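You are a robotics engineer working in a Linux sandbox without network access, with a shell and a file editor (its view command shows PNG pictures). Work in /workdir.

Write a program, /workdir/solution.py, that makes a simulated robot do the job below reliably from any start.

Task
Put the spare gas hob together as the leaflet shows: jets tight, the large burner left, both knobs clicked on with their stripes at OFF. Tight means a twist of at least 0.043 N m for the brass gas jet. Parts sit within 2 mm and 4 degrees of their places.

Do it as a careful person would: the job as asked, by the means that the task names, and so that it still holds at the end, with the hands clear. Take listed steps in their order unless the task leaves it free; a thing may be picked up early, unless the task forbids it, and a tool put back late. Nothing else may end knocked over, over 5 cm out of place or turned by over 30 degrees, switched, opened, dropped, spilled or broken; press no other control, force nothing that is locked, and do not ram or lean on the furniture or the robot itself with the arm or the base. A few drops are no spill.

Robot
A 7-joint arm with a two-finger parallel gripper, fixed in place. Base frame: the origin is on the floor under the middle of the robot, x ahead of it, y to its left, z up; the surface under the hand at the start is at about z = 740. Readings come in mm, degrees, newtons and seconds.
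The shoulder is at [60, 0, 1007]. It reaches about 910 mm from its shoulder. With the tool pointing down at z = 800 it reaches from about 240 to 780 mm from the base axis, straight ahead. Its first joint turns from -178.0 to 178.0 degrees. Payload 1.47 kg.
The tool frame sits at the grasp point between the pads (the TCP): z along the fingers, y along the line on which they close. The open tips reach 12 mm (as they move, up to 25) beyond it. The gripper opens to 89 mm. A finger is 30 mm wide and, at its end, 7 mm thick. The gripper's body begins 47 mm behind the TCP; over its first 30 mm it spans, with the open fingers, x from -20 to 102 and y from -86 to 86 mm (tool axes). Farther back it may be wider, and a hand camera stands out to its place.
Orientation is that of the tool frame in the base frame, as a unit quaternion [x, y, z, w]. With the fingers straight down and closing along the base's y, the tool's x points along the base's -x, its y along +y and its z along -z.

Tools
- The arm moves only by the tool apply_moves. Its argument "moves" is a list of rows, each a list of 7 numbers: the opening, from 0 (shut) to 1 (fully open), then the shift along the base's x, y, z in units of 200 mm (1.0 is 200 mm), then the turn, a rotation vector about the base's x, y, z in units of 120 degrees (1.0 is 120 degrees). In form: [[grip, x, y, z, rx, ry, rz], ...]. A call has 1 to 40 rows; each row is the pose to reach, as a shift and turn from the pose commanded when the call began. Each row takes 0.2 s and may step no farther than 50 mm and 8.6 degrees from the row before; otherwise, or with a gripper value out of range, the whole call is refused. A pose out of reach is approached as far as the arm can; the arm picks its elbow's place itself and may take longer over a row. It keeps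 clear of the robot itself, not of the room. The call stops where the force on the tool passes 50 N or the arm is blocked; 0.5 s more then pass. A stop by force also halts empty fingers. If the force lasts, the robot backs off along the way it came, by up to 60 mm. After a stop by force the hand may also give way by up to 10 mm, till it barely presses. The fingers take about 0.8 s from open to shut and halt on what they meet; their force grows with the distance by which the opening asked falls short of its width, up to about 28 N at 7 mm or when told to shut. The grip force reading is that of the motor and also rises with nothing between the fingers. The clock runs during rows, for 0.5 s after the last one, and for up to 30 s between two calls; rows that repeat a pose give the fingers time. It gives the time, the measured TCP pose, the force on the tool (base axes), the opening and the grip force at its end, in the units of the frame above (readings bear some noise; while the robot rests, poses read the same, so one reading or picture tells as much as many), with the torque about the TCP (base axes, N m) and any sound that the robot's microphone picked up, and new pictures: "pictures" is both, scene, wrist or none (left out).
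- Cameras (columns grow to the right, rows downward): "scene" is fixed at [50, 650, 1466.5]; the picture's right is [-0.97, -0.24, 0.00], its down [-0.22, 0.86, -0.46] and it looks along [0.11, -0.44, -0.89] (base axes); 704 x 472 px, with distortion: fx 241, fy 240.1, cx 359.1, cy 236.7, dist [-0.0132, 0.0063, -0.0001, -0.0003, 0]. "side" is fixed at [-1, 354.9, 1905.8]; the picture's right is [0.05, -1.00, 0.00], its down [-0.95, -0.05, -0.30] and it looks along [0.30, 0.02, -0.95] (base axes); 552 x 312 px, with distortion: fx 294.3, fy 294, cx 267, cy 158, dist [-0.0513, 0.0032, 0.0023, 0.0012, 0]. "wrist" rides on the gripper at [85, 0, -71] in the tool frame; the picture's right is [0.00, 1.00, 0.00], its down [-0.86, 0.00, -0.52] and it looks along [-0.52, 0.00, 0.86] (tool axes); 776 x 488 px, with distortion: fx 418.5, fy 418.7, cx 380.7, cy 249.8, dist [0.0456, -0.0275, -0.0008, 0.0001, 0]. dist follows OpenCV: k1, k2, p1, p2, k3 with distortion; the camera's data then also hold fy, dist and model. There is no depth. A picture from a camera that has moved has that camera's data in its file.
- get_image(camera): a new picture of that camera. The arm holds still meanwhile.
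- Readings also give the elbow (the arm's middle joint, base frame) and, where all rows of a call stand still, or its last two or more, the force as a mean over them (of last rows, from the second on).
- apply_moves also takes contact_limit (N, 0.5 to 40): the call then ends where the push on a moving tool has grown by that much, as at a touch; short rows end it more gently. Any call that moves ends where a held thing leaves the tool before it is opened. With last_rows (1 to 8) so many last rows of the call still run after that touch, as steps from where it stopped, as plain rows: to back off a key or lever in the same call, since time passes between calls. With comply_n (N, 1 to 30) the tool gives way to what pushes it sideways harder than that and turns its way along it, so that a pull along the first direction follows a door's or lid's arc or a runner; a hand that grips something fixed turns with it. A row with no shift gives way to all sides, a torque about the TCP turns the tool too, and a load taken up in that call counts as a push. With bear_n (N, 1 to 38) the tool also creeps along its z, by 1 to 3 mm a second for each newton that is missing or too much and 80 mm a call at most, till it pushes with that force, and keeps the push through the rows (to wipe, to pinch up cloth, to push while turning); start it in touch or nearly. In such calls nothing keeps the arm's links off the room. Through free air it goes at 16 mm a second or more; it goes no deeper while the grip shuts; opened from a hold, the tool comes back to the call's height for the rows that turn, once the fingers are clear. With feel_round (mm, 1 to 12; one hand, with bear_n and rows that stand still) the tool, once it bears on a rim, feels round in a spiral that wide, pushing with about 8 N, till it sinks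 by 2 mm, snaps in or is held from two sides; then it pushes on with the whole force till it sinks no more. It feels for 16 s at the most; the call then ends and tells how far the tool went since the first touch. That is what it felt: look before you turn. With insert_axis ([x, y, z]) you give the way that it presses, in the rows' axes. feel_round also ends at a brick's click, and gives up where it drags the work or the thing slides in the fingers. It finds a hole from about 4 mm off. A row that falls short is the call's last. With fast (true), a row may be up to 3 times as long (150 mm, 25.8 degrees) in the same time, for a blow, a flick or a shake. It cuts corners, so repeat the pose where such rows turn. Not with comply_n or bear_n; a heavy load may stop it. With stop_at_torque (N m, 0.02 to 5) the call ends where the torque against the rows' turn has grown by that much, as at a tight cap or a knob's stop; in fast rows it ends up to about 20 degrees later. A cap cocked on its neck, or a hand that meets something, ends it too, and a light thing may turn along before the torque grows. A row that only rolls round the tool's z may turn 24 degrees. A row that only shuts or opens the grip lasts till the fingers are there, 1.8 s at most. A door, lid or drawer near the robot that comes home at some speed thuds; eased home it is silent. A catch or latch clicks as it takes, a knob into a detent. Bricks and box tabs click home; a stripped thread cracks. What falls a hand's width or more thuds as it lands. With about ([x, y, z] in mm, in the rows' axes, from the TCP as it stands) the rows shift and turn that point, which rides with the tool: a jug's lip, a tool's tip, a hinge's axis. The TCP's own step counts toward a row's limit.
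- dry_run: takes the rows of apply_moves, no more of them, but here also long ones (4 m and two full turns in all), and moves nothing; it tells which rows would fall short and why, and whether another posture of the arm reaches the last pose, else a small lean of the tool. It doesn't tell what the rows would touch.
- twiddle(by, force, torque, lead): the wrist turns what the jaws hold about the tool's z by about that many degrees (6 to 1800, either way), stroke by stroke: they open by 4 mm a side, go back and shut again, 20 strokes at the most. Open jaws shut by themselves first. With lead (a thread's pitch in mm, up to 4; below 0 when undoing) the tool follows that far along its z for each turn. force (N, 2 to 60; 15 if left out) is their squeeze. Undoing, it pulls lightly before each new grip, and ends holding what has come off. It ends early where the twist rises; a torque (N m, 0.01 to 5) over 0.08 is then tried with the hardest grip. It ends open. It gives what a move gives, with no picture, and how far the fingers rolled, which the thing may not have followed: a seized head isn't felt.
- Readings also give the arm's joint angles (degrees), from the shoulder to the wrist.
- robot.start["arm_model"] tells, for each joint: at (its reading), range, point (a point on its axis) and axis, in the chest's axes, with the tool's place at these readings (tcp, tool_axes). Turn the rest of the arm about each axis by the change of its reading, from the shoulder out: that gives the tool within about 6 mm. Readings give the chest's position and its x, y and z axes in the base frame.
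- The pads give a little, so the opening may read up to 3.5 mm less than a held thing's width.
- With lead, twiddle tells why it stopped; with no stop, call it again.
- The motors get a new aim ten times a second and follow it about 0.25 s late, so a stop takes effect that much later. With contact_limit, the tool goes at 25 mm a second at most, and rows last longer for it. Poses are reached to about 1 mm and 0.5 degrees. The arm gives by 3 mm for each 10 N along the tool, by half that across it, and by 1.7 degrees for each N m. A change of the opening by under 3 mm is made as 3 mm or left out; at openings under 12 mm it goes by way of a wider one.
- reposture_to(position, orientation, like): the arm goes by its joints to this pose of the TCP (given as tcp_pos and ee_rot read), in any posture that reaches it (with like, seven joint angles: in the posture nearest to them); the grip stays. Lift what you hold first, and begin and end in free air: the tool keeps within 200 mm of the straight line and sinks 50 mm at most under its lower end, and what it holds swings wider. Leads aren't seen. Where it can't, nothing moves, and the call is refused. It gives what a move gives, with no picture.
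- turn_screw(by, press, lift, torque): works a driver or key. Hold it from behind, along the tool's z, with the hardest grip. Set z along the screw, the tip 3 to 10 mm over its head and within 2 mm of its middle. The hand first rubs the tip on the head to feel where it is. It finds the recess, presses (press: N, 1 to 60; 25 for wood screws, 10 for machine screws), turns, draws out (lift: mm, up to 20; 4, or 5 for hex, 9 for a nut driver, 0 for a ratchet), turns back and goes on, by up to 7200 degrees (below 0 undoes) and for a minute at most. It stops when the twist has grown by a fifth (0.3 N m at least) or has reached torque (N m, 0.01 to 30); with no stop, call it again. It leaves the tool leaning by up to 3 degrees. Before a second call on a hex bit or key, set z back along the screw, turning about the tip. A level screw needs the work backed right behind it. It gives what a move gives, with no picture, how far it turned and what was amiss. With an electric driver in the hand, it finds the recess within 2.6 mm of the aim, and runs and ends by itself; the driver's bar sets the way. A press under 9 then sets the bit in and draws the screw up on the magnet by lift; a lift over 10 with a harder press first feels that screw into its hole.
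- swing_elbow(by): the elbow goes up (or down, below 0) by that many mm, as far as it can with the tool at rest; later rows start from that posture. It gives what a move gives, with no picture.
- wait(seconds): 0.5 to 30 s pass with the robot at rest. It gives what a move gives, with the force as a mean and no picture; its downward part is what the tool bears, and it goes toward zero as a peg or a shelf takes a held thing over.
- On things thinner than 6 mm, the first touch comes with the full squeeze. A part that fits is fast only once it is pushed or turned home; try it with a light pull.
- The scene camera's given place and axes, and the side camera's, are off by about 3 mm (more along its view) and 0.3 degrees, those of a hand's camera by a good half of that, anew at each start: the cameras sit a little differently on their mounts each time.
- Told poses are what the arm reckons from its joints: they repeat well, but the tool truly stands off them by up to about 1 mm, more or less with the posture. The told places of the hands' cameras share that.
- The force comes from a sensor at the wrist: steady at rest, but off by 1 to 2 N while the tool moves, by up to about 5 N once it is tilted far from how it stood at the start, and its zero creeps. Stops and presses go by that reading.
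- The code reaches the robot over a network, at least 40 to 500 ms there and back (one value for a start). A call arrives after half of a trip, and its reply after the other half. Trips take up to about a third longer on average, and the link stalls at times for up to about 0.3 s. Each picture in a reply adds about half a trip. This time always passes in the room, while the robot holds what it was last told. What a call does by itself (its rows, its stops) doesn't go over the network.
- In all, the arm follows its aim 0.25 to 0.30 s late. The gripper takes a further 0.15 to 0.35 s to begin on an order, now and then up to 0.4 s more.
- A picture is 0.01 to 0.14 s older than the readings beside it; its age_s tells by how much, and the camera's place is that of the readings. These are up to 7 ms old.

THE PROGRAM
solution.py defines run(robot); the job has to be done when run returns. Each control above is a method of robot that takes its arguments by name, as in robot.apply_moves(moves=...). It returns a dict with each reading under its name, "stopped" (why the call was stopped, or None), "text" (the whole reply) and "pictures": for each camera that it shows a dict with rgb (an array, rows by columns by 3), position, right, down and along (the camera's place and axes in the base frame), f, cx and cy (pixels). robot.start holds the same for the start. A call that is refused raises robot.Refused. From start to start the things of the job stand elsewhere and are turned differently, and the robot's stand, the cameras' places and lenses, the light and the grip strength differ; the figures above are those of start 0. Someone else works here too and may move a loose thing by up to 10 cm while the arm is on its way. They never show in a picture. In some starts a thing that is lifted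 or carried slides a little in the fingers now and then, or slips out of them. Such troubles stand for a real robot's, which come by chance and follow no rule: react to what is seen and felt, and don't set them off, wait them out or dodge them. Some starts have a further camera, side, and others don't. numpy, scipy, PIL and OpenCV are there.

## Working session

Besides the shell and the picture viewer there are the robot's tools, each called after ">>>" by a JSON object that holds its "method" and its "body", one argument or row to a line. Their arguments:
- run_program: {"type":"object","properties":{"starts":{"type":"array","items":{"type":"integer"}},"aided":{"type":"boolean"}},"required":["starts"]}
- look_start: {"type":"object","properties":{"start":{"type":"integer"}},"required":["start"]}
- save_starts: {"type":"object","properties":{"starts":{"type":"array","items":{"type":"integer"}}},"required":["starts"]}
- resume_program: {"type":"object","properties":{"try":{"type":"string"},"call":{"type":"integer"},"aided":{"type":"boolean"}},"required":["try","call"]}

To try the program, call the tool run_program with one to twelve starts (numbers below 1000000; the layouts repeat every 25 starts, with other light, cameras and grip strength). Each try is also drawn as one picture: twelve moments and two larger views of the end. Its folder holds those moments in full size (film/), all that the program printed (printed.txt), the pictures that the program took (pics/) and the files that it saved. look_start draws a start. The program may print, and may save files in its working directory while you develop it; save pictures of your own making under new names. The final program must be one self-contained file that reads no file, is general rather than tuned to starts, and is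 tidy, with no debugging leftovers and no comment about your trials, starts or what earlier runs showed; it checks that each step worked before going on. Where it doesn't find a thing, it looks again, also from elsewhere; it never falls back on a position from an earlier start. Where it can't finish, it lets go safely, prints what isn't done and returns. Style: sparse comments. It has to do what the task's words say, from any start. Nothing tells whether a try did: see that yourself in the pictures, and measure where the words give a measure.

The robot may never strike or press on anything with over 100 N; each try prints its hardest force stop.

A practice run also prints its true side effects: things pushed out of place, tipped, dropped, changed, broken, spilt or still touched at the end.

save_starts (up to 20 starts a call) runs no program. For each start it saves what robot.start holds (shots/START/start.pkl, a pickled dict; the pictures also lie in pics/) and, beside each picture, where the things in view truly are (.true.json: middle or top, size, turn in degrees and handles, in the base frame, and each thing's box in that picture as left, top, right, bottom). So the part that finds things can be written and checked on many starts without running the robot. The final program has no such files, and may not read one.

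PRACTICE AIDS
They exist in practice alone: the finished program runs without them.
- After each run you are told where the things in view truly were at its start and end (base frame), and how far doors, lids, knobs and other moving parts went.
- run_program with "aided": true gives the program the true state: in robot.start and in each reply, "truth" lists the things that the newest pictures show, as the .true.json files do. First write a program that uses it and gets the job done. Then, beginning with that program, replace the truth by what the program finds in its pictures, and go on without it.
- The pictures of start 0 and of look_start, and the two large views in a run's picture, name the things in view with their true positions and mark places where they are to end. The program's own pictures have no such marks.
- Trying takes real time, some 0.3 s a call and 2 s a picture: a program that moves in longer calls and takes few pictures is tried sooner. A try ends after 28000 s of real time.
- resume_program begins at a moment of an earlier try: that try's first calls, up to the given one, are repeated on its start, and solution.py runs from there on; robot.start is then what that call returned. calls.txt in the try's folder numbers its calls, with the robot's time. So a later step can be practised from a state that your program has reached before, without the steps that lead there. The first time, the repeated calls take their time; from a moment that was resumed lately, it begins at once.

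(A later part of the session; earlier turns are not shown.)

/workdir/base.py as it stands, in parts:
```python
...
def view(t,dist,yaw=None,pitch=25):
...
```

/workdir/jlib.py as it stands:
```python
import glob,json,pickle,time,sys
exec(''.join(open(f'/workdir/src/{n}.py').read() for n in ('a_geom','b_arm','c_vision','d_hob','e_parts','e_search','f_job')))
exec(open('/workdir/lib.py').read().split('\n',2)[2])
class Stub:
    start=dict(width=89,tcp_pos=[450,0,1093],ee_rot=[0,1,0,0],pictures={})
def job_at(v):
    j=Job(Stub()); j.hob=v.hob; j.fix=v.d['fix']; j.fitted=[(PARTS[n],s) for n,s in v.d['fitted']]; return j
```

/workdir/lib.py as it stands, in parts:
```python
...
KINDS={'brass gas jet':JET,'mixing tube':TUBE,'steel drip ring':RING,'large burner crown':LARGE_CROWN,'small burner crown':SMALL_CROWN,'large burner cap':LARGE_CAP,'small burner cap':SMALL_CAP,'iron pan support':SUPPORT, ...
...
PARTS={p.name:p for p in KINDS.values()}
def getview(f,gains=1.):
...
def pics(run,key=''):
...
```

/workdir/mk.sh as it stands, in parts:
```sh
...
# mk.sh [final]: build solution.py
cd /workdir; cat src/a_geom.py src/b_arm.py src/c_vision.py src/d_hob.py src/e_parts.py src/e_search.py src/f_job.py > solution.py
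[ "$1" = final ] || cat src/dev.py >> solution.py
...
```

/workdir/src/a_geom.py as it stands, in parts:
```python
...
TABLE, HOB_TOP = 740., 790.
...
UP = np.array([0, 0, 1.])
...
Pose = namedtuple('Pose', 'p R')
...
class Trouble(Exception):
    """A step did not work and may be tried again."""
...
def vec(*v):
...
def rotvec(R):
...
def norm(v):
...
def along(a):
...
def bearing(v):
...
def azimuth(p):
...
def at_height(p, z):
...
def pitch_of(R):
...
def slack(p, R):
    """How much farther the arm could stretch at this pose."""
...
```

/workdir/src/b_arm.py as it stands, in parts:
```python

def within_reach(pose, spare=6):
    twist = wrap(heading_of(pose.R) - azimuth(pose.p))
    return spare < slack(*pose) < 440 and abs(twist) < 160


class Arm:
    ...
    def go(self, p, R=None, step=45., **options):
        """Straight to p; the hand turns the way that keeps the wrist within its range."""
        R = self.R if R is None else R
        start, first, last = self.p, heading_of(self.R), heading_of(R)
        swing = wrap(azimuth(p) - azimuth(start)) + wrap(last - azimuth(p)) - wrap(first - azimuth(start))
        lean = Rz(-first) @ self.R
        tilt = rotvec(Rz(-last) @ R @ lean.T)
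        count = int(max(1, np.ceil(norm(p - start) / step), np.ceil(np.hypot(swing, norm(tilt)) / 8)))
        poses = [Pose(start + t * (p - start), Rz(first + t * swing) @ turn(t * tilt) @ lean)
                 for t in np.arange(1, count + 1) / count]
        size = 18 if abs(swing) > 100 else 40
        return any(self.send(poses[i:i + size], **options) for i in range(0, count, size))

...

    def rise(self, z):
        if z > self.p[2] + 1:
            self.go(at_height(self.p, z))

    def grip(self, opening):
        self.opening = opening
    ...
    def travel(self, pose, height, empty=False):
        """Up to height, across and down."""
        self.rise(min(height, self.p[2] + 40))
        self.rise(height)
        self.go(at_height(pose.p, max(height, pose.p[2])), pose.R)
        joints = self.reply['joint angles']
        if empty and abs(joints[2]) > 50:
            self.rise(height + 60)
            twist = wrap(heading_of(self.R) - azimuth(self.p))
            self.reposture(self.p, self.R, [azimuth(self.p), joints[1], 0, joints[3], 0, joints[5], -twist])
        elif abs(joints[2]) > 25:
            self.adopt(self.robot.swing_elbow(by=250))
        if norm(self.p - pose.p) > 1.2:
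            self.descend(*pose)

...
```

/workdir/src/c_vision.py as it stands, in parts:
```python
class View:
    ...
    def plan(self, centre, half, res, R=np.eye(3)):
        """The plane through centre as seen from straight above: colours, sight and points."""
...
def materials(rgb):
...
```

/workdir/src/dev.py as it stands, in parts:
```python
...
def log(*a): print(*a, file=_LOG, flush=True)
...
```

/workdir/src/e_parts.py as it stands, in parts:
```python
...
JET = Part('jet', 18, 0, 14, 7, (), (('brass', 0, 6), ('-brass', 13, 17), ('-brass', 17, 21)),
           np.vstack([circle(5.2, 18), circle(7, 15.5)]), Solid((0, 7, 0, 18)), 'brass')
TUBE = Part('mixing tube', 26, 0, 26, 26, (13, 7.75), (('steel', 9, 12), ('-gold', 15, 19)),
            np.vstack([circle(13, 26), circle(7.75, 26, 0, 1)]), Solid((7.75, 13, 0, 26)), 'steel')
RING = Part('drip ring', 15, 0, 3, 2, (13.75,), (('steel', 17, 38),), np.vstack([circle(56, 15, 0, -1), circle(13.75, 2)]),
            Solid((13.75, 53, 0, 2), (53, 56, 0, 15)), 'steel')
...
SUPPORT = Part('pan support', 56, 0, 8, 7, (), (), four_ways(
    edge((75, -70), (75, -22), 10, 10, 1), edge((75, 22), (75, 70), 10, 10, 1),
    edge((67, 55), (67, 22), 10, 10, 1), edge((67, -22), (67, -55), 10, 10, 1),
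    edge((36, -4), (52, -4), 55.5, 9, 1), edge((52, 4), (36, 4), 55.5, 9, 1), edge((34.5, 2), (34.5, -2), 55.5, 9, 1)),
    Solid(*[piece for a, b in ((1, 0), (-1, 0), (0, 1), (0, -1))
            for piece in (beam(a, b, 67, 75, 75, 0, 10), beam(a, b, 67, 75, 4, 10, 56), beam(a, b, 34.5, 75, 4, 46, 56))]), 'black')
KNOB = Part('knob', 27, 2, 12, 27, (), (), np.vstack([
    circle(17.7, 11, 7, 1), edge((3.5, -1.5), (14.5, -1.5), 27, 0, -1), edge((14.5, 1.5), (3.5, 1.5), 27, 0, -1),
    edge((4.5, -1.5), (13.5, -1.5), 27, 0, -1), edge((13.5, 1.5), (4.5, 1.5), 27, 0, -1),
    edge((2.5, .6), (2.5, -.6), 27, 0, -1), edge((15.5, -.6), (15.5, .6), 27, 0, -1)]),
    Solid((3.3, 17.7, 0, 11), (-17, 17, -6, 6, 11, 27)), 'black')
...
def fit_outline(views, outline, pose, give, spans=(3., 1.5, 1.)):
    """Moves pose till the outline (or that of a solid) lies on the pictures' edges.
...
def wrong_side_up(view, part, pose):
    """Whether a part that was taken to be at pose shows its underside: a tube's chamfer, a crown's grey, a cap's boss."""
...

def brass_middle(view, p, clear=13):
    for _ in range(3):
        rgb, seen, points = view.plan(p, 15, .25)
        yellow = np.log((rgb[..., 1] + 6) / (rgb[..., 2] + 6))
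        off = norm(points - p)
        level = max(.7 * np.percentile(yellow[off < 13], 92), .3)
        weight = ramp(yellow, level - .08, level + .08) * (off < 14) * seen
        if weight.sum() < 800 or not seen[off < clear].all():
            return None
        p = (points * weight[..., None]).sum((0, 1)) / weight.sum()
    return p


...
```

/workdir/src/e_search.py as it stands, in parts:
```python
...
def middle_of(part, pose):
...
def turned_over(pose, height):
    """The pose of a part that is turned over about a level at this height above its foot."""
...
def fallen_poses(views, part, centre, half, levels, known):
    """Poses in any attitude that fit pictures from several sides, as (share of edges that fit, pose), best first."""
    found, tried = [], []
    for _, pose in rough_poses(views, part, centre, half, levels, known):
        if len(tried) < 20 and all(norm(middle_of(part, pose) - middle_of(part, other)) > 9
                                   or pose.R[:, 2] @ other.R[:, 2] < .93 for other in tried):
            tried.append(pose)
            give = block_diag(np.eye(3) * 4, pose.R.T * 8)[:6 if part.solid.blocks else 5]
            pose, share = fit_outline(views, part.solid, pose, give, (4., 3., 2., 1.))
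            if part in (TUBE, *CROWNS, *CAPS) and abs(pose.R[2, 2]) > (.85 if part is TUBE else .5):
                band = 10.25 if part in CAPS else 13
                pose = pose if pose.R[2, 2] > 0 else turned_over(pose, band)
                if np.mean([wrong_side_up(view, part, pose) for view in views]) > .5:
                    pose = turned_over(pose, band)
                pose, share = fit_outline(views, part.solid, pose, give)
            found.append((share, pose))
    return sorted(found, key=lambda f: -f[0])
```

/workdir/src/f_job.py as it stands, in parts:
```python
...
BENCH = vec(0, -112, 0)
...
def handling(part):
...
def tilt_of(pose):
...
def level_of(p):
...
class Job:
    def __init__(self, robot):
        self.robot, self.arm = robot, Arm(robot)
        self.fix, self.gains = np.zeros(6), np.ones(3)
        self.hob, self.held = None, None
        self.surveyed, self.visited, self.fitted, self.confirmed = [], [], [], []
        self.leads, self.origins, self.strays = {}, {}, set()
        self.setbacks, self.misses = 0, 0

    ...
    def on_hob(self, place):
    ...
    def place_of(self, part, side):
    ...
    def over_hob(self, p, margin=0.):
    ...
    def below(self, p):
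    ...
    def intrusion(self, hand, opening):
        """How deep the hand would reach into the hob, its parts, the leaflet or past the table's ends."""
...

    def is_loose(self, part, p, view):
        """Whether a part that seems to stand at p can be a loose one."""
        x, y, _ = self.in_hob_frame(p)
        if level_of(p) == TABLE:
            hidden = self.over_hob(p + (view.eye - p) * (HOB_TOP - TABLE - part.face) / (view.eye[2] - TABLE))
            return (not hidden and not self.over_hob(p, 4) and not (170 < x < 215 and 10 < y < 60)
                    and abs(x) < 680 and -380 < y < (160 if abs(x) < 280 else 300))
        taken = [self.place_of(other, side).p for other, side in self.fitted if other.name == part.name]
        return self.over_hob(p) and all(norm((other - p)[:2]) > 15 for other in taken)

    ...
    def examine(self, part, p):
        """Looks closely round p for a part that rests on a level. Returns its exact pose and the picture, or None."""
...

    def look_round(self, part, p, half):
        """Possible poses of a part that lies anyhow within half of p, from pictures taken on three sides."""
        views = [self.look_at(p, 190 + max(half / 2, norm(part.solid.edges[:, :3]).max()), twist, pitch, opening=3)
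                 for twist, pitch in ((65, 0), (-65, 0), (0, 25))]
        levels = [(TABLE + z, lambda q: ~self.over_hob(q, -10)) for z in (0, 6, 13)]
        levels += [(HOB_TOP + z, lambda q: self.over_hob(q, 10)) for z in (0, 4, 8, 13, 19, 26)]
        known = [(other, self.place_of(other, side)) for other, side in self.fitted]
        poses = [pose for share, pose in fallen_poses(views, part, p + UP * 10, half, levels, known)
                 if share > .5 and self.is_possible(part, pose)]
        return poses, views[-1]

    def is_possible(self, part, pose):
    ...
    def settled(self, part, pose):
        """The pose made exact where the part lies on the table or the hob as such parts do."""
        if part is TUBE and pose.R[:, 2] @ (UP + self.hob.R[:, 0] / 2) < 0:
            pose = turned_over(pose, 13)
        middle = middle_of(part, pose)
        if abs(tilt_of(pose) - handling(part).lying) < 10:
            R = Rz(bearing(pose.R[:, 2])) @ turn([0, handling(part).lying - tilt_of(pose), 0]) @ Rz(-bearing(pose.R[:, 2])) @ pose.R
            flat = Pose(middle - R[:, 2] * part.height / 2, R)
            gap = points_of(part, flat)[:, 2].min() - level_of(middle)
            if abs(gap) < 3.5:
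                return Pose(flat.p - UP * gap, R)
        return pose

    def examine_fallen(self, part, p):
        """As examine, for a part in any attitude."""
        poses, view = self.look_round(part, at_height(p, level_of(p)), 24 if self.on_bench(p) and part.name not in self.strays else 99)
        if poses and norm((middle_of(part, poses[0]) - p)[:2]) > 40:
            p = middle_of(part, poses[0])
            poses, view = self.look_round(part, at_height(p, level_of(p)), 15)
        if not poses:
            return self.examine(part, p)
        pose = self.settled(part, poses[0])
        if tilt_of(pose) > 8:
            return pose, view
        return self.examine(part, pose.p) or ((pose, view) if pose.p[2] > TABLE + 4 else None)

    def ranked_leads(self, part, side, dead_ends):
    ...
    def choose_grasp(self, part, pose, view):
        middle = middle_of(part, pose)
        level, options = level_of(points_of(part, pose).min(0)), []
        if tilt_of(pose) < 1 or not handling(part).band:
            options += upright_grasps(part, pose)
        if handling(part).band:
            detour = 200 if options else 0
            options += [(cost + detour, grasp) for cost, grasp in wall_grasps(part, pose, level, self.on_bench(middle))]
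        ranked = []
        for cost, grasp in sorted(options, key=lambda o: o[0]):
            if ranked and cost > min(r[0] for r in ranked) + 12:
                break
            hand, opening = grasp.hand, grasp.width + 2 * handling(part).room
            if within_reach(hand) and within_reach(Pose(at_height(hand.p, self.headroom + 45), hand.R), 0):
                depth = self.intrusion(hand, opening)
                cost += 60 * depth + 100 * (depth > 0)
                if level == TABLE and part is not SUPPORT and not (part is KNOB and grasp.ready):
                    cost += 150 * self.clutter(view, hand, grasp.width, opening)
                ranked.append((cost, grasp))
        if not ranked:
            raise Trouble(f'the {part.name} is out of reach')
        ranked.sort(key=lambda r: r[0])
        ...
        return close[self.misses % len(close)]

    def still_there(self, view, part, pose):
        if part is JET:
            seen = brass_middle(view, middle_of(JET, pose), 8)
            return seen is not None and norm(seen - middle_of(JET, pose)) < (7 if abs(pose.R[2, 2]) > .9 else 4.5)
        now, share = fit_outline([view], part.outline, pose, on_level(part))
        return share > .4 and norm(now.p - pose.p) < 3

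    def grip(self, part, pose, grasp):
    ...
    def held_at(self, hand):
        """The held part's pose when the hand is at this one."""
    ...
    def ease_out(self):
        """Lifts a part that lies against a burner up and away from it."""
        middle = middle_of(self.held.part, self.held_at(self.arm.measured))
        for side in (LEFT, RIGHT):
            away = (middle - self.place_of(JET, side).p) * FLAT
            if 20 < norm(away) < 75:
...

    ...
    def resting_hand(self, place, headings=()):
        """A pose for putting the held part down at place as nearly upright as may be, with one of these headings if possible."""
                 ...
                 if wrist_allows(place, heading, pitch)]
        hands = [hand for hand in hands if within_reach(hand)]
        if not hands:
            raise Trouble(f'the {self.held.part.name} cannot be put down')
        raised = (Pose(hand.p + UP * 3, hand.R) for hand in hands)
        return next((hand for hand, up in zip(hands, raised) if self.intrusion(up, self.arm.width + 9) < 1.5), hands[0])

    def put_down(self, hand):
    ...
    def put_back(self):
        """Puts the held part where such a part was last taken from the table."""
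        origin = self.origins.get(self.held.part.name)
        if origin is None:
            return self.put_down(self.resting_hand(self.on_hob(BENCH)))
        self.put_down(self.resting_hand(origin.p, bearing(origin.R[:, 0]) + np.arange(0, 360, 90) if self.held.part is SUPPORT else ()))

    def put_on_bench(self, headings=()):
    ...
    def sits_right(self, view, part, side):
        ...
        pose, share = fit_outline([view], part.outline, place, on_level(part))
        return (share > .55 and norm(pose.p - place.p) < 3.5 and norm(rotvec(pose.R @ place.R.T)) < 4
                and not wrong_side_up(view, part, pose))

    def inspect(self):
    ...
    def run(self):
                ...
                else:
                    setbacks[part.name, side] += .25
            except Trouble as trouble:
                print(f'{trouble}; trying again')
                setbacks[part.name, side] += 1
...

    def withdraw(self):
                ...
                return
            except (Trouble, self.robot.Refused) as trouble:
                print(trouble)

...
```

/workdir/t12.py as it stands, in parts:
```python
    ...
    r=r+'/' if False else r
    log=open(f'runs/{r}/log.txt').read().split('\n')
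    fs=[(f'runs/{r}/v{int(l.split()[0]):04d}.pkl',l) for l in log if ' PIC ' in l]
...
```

View /workdir/m.png

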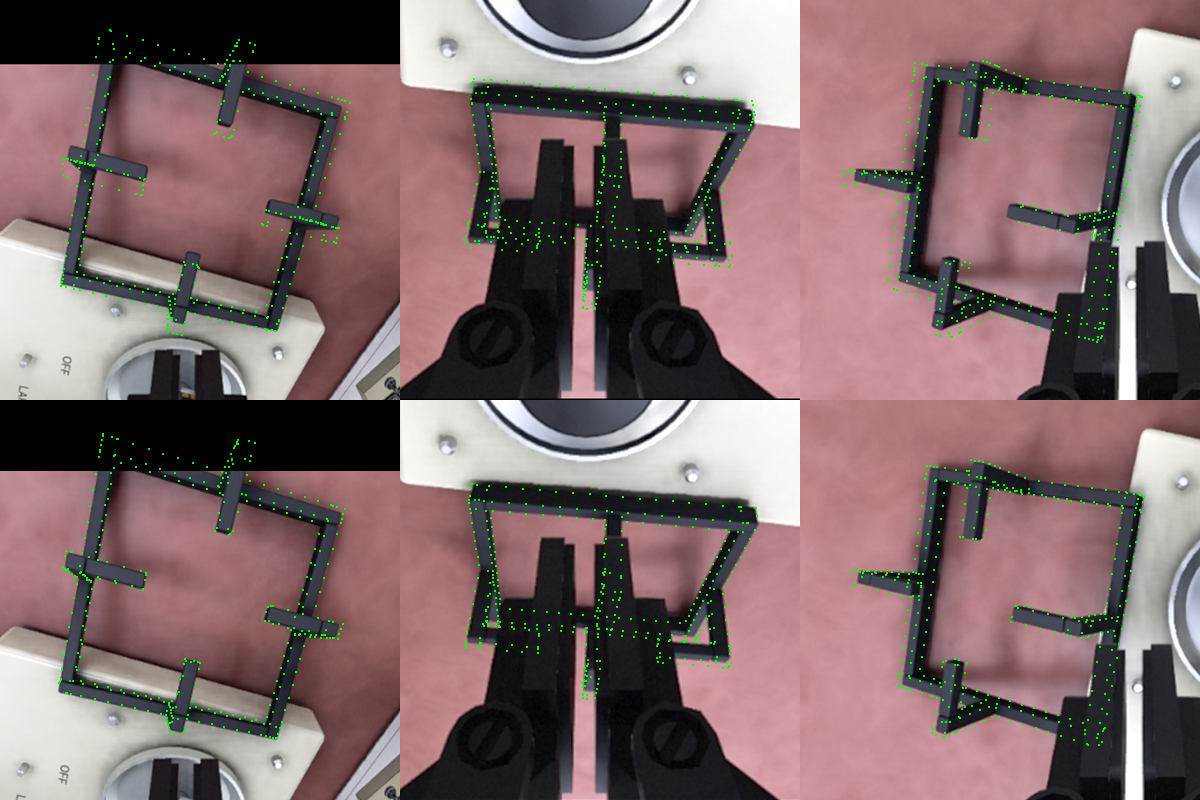

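```bash
cd /workdir && python3 - <<'E'
s=open('src/e_search.py').read()
s=s.replace("pose, share = fit_outline(views, part.solid, pose, give, (4., 3., 2., 1.))","pose, share = fit_outline(views, part.solid, pose, give, np.arange(7. if part in (RING, SUPPORT) else 4., 0, -1))")
open('src/e_search.py','w').write(s)

s=open('src/a_geom.py').read()
s=s.replace('''def within_reach(''','''def drawn_in(p, R):
    """p, or the nearest point toward the base that the arm reaches."""
    return next((q for q in p - np.outer(np.arange(0, 300, 5), along(azimuth(p))) if slack(q, R) > 3), p)


def within_reach(''')
open('src/a_geom.py','w').write(s)

s=open('src/b_arm.py').read()
s=s.replace("np.ceil(np.hypot(swing, norm(tilt)) / 8)","np.ceil(norm(swing * UP + tilt) / 8)")
s=s.replace('''            self.go(at_height(self.p, z))

''','''            self.go(drawn_in(at_height(self.p, z), self.R))

''')
s=s.replace('''        self.rise(min(height, self.p[2] + 40))
        self.rise(height)
        self.go(at_height(pose.p, max(height, pose.p[2])), pose.R)
''','''        self.rise(height)
        self.go(drawn_in(at_height(pose.p, max(height, pose.p[2])), pose.R), pose.R)
''')
s=s.replace('''    def rise(self, z):
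        if z > self.p[2] + 1:
            self.go(drawn_in(at_height(self.p, z), self.R))
''','''    def rise(self, z):
        for height in (min(z, self.p[2] + 40), z):
            if height > self.p[2] + 1:
                self.go(drawn_in(at_height(self.p, height), self.R))
''')
open('src/b_arm.py','w').write(s)

s=open('src/f_job.py').read()
s=s.replace('''        if part is TUBE and pose.R[:, 2] @ (UP + self.hob.R[:, 0] / 2) < 0:
            pose = turned_over(pose, 13)
''','''        if part is TUBE and abs(pose.R[2, 2]) < .85 and pose.R[:, 2] @ self.last_axis < 0:
            pose = turned_over(pose, 13)
''')
s=s.replace('''        self.hob, self.held = None, None
''','''        self.hob, self.held, self.last_axis = None, None, UP
''')
s=s.replace('''        middle = middle_of(self.held.part, self.held_at(self.arm.measured))
        self.leads[self.held.part.name] = [self.below(middle)]
        self.arm.grip(''','''        pose = self.held_at(self.arm.measured)
        self.leads[self.held.part.name], self.last_axis = [self.below(middle_of(self.held.part, pose))], pose.R[:, 2]
        self.arm.grip(''')
s=s.replace('''        if abs(tilt_of(pose) - handling(part).lying) < 10:
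''','''        if abs(tilt_of(pose) - handling(part).lying) < 10:
''')
s=s.replace('''        if tilt_of(pose) > 8:
            return pose, view
        return self.examine(part, pose.p) or ((pose, view) if pose.p[2] > TABLE + 4 else None)
''','''        upright = tilt_of(pose) < 20 and self.examine(part, pose.p)
        return upright or ((pose, view) if tilt_of(pose) > 4 or pose.p[2] > TABLE + 4 else None)
''')
s=s.replace('''                depth = self.intrusion(hand, opening)
''','''                depth = max(self.intrusion(hand, opening), self.intrusion(hand, grasp.width))
''')
s=s.replace('''            seen = brass_middle(view, middle_of(JET, pose), 8)
            return seen is not None and norm(seen - middle_of(JET, pose)) < (7 if abs(pose.R[2, 2]) > .9 else 4.5)
''','''            rgb, seen, _ = view.plan(middle_of(JET, pose), 5, .5)
            return np.maximum(materials(rgb)['brass'], ~seen).mean() > .4
''')
s=s.replace('''        return (share > .55 and norm(pose.p - place.p) < 3.5 and norm(rotvec(pose.R @ place.R.T)) < 4
                and not wrong_side_up(view, part, pose))
''','''        return share > .55 and norm(pose.p - place.p) < 3.5 and norm(rotvec(pose.R @ place.R.T)) < 4
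''')
s=s.replace('''        hands = [hand for hand in hands if within_reach(hand)]
        if not hands:
            raise Trouble(f'the {self.held.part.name} cannot be put down')
        raised = (Pose(hand.p + UP * 3, hand.R) for hand in hands)
        return next((hand for hand, up in zip(hands, raised) if self.intrusion(up, self.arm.width + 9) < 1.5), hands[0])
''','''        return min(hands, key=lambda hand: max(1.5, self.intrusion(Pose(hand.p + UP * 3, hand.R), self.arm.width + 9))
                   + 100 * (not within_reach(hand)))
''')
s=s.replace('''        origin = self.origins.get(self.held.part.name)
        if origin is None:
            return self.put_down(self.resting_hand(self.on_hob(BENCH)))
        self.put_down(self.resting_hand(origin.p, bearing(origin.R[:, 0]) + np.arange(0, 360, 90) if self.held.part is SUPPORT else ()))
''','''        origin = self.origins.get(self.held.part.name)
        hand = origin and self.resting_hand(origin.p, bearing(origin.R[:, 0]) + np.arange(0, 360, 90) if self.held.part is SUPPORT else ())
        self.put_down(hand if hand and within_reach(hand) else self.resting_hand(self.on_hob(BENCH)))
''')
s=s.replace('''            except Trouble as trouble:
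                print(f'{trouble}; trying again')''','''            except (Trouble, self.robot.Refused) as trouble:
                print(f'{trouble}; trying again')''')
open('src/f_job.py','w').write(s)
s=open('src/e_parts.py').read()
s=s.replace("def brass_middle(view, p, clear=13):","def brass_middle(view, p):").replace("seen[off < clear]","seen[off < 13]")
open('src/e_parts.py','w').write(s)
E
cat > t31.py <<'E'
exec(open('jlib.py').read())
out=[]
for r in sorted(glob.glob('runs/02[345]_*')):
  r=r[5:]
  for f in pics(r,'advance.grip')+pics(r,'tip_jet')+pics(r,'lay_jet'):
    v=getview(f)
    if len(v.d['fitted'])>1 or 'carry' in v.d['where'] or 'look' in v.d['where']: continue
    tipp=v.hand.p+v.hand.R[:,2]*25
    T=sorted([vec(*t['centre']) for t in v.d['T'] if 'jet' in t['name']],key=lambda c:norm((c-tipp)[:2]))
    if not T or norm((T[0]-tipp)[:2])>20: continue
    vals=[]
    for d in (0,8,14):
        rgb,seen,_=v.plan(T[0]+v.hand.R[:,1]*d,5,.5); vals.append(np.maximum(materials(rgb)['brass'],~seen).mean())
    out.append((*vals,seen.mean(),r,v.n,round(pitch_of(v.hand.R))))
out.sort()
for o in out[:8]: print(np.round(o[:4],2),o[4:])
print(len(out),np.percentile([o[:3] for o in out],[5,50,95],axis=0).round(2))
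E
python3 t31.py
```

```text
[0.02 0.   0.   1.  ] ('025_start1', '0065', 0)
[0.07 0.   0.   1.  ] ('025_start1', '0053', 0)
[0.69 0.37 0.6  0.4 ] ('024_start53', '0116', 70)
[0.7  0.43 0.55 0.45] ('024_start53', '0054', 70)
[0.72 0.36 0.44 0.56] ('023_start53', '0054', 70)
[0.74 0.35 0.37 0.63] ('023_start53', '0115', 70)
[0.75 0.46 0.5  0.51] ('023_start60', '0130', 70)
[0.76 0.38 0.46 0.54] ('023_start60', '0060', 70)
130 [[0.75 0.28 0.15]
 [0.96 0.38 0.34]
 [1.   0.48 0.68]]
```

```bash
cd /workdir && python3 - <<'E'
s=open('src/f_job.py').read()
s=s.replace('''    def is_loose(self, part, p, view):''','''    def behind_hob(self, p, view):
        return p[2] < HOB_TOP and self.over_hob(p + (view.eye - p) * (HOB_TOP - p[2]) / (view.eye[2] - p[2]))

    def is_loose(self, part, p, view):''')
s=s.replace('''            hidden = self.over_hob(p + (view.eye - p) * (HOB_TOP - TABLE - part.face) / (view.eye[2] - TABLE))
            return (not hidden and not self.over_hob(p, 4)''','''            return (not self.behind_hob(p + UP * part.face, view) and not self.over_hob(p, 4)''')
s=s.replace('''    def still_there(self, view, part, pose):
        if part is JET:''','''    def still_there(self, view, part, pose):
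        if self.behind_hob(pose.p, view):
            return True
        if part is JET:''')
s=s.replace('''        levels = [(TABLE + z, lambda q: ~self.over_hob(q, -10)) for z in (0, 6, 13)]
        levels += [(HOB_TOP + z, lambda q: self.over_hob(q, 10)) for z in (0, 4, 8, 13, 19, 26)]
        known = [(other, self.place_of(other, side)) for other, side in self.fitted]
        poses = [pose for share, pose in fallen_poses(views, part, p + UP * 10, half, levels, known)
                 if share > .5 and self.is_possible(part, pose)]
        return poses, views[-1]
''','''        levels = [(TABLE + z, lambda q: ~self.over_hob(q, -10)) for z in (0, 6, 13)]
        levels += [(HOB_TOP + z, lambda q: self.over_hob(q, 10)) for z in (0, 4, 8, 13, 19, 26)]
        known = [(other, self.place_of(other, side)) for other, side in self.fitted]
        poses = [pose for share, pose in fallen_poses(views, part, p + UP * 10, half, levels, known)
                 if share > .5 and self.is_possible(part, pose)]
        return poses, views[-1]
''')
open('src/f_job.py','w').write(s)
E
cat > t32.py <<'E'
# shares of fallen_poses on logged look_round triples: the part that was sought, and others
exec(open('jlib.py').read())
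import re
for r in sys.argv[1:]:
    L=open(f'runs/{r}/log.txt').read().split('\n'); nums=[]
    for i,l in enumerate(L):
        if ' PIC ' in l and 'look_round' in l: nums.append(int(l.split()[0]))
        if l.startswith('## look_round'):
            ns,nums=nums,[]; half=float(l.split()[3])
            if half<99: continue
            m=next((re.match(r'## examine_fallen (.*) at \[(.*?)\]',x) for x in L[i:] if x.startswith('## examine_fallen')),None)
            if not m: continue
            vs=[getview(f'runs/{r}/v{n:04d}.pkl') for n in ns[-3:]]; j=job_at(vs[0]); sought=PARTS[m[1]]
            p=j.on_hob(vec(*map(float,m[2].split(',')))); p=at_height(p,level_of(p))
            levels = [(TABLE + z, lambda q: ~j.over_hob(q, -10)) for z in (0, 6, 13)]+[(HOB_TOP + z, lambda q: j.over_hob(q, 10)) for z in (0, 4, 8, 13, 19, 26)]
            known = [(other, j.place_of(other, side)) for other, side in j.fitted]
            nxt=[q for q in (TUBE,RING,LARGE_CROWN,SMALL_CROWN,LARGE_CAP,SMALL_CAP,SUPPORT,KNOB)]; k=nxt.index(sought)
            for part in (sought,nxt[k+1] if k<7 else SMALL_CAP):
                t0=time.time(); out=[(s,q) for s,q in fallen_poses(vs,part,p+UP*10,99,levels,known) if j.is_possible(part,q)]
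                if not out: print(r,ns[0],part.name,'nothing'); continue
                s,q=out[0]; c=middle_of(part,q); T=min([t for v in vs for t in v.d['T'] if 'hob' not in t['name']],key=lambda t:norm(vec(*t['centre'])-c))
                ok=KINDS.get(T['name']) is part and norm(vec(*T['centre'])-c)<5
                print(r,ns[0],'TRUE ' if ok else 'false',part.name,f"{s:.2f} tilt {tilt_of(q):.0f} | {T['name']} {T['tilt']} d {norm(vec(*T['centre'])-c):.1f} | {time.time()-t0:.0f}s",flush=True)
E
(OMP_NUM_THREADS=1 python3 t32.py 025_start1 025_start2 024_start53 > o1.txt 2>&1 & OMP_NUM_THREADS=1 python3 t32.py 025_start4 025_start7 > o2.txt 2>&1; wait); cat o1.txt o2.txt | sort -k3,5 | cut -c5-
```

```text
                                   ~~~^^^^^^^^^^^^^^^^^^^^^^^^^^^^^^^^^^^^^^^^^^^^^^^^^^^^^^^^^^^^^^^^^^^^^^^^^^^^^^^^^^^^^^^^^^^^^^^^^^^^
s,q=out[0]; c=middle_of(part,q); T=min([t for v in vs for t in v.d['T'] if 'hob' not in t['name']],key=lambda t:norm(vec(*t['centre'])-c))
start4 300 TRUE  drip ring 0.67 tilt 26 | steel drip ring 26 d 0.8 | 7s
start4 322 TRUE  drip ring 0.72 tilt 4 | steel drip ring 0 d 3.0 | 7s
start7 250 TRUE  drip ring 0.67 tilt 1 | steel drip ring 0 d 2.0 | 6s
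start7 372 TRUE  drip ring 0.70 tilt 4 | steel drip ring 0 d 2.8 | 5s
start7 423 TRUE  drip ring 0.72 tilt 13 | steel drip ring 14 d 1.1 | 5s
start7 451 TRUE  drip ring 0.70 tilt 4 | steel drip ring 0 d 3.0 | 5s
start7 708 TRUE  knob 0.57 tilt 1 | black gas knob 0 d 1.1 | 9s
start7 632 TRUE  knob 0.65 tilt 3 | black gas knob 0 d 0.9 | 9s
start7 678 TRUE  knob 0.70 tilt 0 | black gas knob 0 d 1.6 | 9s
start4 767 TRUE  knob 0.74 tilt 4 | black gas knob 0 d 1.5 | 11s
start4 805 TRUE  knob 0.75 tilt 3 | black gas knob 0 d 2.1 | 10s
start4 838 TRUE  knob 0.80 tilt 2 | black gas knob 0 d 1.1 | 11s
start7 738 TRUE  knob 0.82 tilt 3 | black gas knob 0 d 1.1 | 10s
start4 378 TRUE  large crown 0.90 tilt 6 | large burner crown 6 d 0.7 | 9s
start4 418 TRUE  large crown 0.91 tilt 2 | large burner crown 0 d 0.9 | 9s
start1 257 TRUE  mixing tube 0.78 tilt 90 | mixing tube 90 d 1.3 | 5s
start1 276 TRUE  mixing tube 0.86 tilt 90 | mixing tube 90 d 1.3 | 5s
start4 182 TRUE  mixing tube 0.85 tilt 1 | mixing tube 0 d 0.4 | 6s
start4 214 TRUE  mixing tube 0.89 tilt 1 | mixing tube 0 d 0.7 | 5s
start4 243 TRUE  mixing tube 0.81 tilt 2 | mixing tube 0 d 1.0 | 5s
start7 186 TRUE  mixing tube 0.71 tilt 1 | mixing tube 0 d 0.1 | 5s
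start7 223 TRUE  mixing tube 0.87 tilt 9 | mixing tube 0 d 2.5 | 5s
start7 250 TRUE  mixing tube 0.87 tilt 1 | mixing tube 0 d 0.5 | 5s
start4 688 TRUE  pan support 0.62 tilt 5 | iron pan support 6 d 0.9 | 20s
start4 715 TRUE  pan support 0.58 tilt 0 | iron pan support 0 d 1.8 | 13s
start4 467 TRUE  small crown 0.66 tilt 168 | small burner crown 180 d 3.8 | 8s
start4 496 TRUE  small crown 0.88 tilt 178 | small burner crown 180 d 0.9 | 9s
start4 516 TRUE  small crown 0.86 tilt 74 | small burner crown 73 d 1.1 | 8s
start4 550 TRUE  small crown 0.87 tilt 1 | small burner crown 0 d 1.3 | 10s
start4 585 TRUE  small crown 0.89 tilt 1 | small burner crown 0 d 1.5 | 9s
start1 257 false drip ring 0.19 tilt 53 | mixing tube 90 d 57.8 | 6s
start1 276 false drip ring 0.49 tilt 48 | mixing tube 90 d 111.5 | 6s
start4 182 false drip ring 0.23 tilt 45 | mixing tube 0 d 60.1 | 6s
start4 214 false drip ring 0.51 tilt 5 | steel drip ring 0 d 6.1 | 7s
start4 243 false drip ring 0.25 tilt 54 | brass gas jet 0 d 137.6 | 6s
start7 186 false drip ring 0.15 tilt 49 | mixing tube 0 d 126.4 | 6s
start7 223 false drip ring 0.19 tilt 49 | mixing tube 0 d 75.5 | 6s
start7 303 false drip ring 0.27 tilt 48 | mixing tube 0 d 94.8 | 6s
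start7 326 false drip ring 0.22 tilt 51 | mixing tube 0 d 103.7 | 6s
start7 348 false drip ring 0.18 tilt 55 | mixing tube 0 d 108.6 | 6s
start4 715 false knob 0.39 tilt 94 | iron pan support 0 d 78.0 | 5s
start4 688 false knob 0.52 tilt 96 | large burner crown 0 d 65.5 | 11s
start4 467 false large cap 0.61 tilt 176 | large burner crown 0 d 5.1 | 9s
start4 496 false large cap 0.54 tilt 126 | small burner crown 180 d 14.8 | 8s
start4 516 false large cap 0.46 tilt 109 | small burner crown 73 d 11.3 | 8s
start4 550 false large cap 0.52 tilt 144 | small burner crown 0 d 12.0 | 8s
start4 585 false large cap 0.51 tilt 103 | small burner crown 0 d 26.3 | 9s
start4 300 false large crown 0.32 tilt 88 | mixing tube 0 d 52.7 | 8s
start4 322 false large crown 0.34 tilt 111 | steel drip ring 0 d 46.3 | 8s
start7 303 false large crown 0.33 tilt 175 | mixing tube 0 d 12.2 | 8s
start7 326 false large crown 0.27 tilt 88 | steel drip ring 14 d 58.0 | 8s
start7 348 false large crown 0.31 tilt 174 | mixing tube 0 d 11.3 | 9s
start7 372 false large crown 0.34 tilt 82 | steel drip ring 0 d 56.3 | 4s
start7 423 false large crown 0.47 tilt 100 | steel drip ring 14 d 56.4 | 7s
start7 451 false large crown 0.36 tilt 96 | steel drip ring 0 d 50.4 | 4s
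start4 767 false small cap 0.51 tilt 62 | black gas knob 0 d 17.4 | 8s
start4 805 false small cap 0.55 tilt 56 | black gas knob 0 d 16.5 | 8s
start4 838 false small cap 0.56 tilt 63 | black gas knob 0 d 1.9 | 8s
start7 632 false small cap 0.45 tilt 49 | iron pan support 0 d 65.1 | 6s
start7 678 false small cap 0.48 tilt 65 | black gas knob 0 d 20.3 | 7s
start7 708 false small cap 0.42 tilt 70 | black gas knob 0 d 8.5 | 7s
start7 738 false small cap 0.60 tilt 91 | black gas knob 0 d 59.6 | 6s
start4 378 false small crown 0.33 tilt 15 | large burner crown 6 d 7.7 | 9s
start4 418 false small crown 0.43 tilt 84 | large burner crown 0 d 14.1 | 8s
eError: min() iterable argument is empty
le "/workdir/t32.py", line 21, in <module>
eback (most recent call last):
```

```bash
cd /workdir && cat mk.sh && wc -l src/*.py && ls runs | tail -20
```

```text
#!/bin/bash
# mk.sh [final]: build solution.py
cd /workdir; cat src/a_geom.py src/b_arm.py src/c_vision.py src/d_hob.py src/e_parts.py src/e_search.py src/f_job.py > solution.py
[ "$1" = final ] || cat src/dev.py >> solution.py
[ -f "src/$1.py" ] && cat "src/$1.py" >> solution.py
python3 -m py_compile solution.py && wc -l solution.py
  110 src/a_geom.py
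  104 src/b_arm.py
   91 src/c_vision.py
  112 src/d_hob.py
   89 src/dev.py
   36 src/drop.py
  280 src/e_parts.py
   91 src/e_search.py
  786 src/f_job.py
 1699 total
023_start12
023_start50
023_start51
023_start52
023_start53
023_start57
023_start59
023_start6
023_start60
023_start61
023_start63
023_start65
024_start12
024_start3
024_start53
024_start65
025_start1
025_start2
025_start4
025_start7
```

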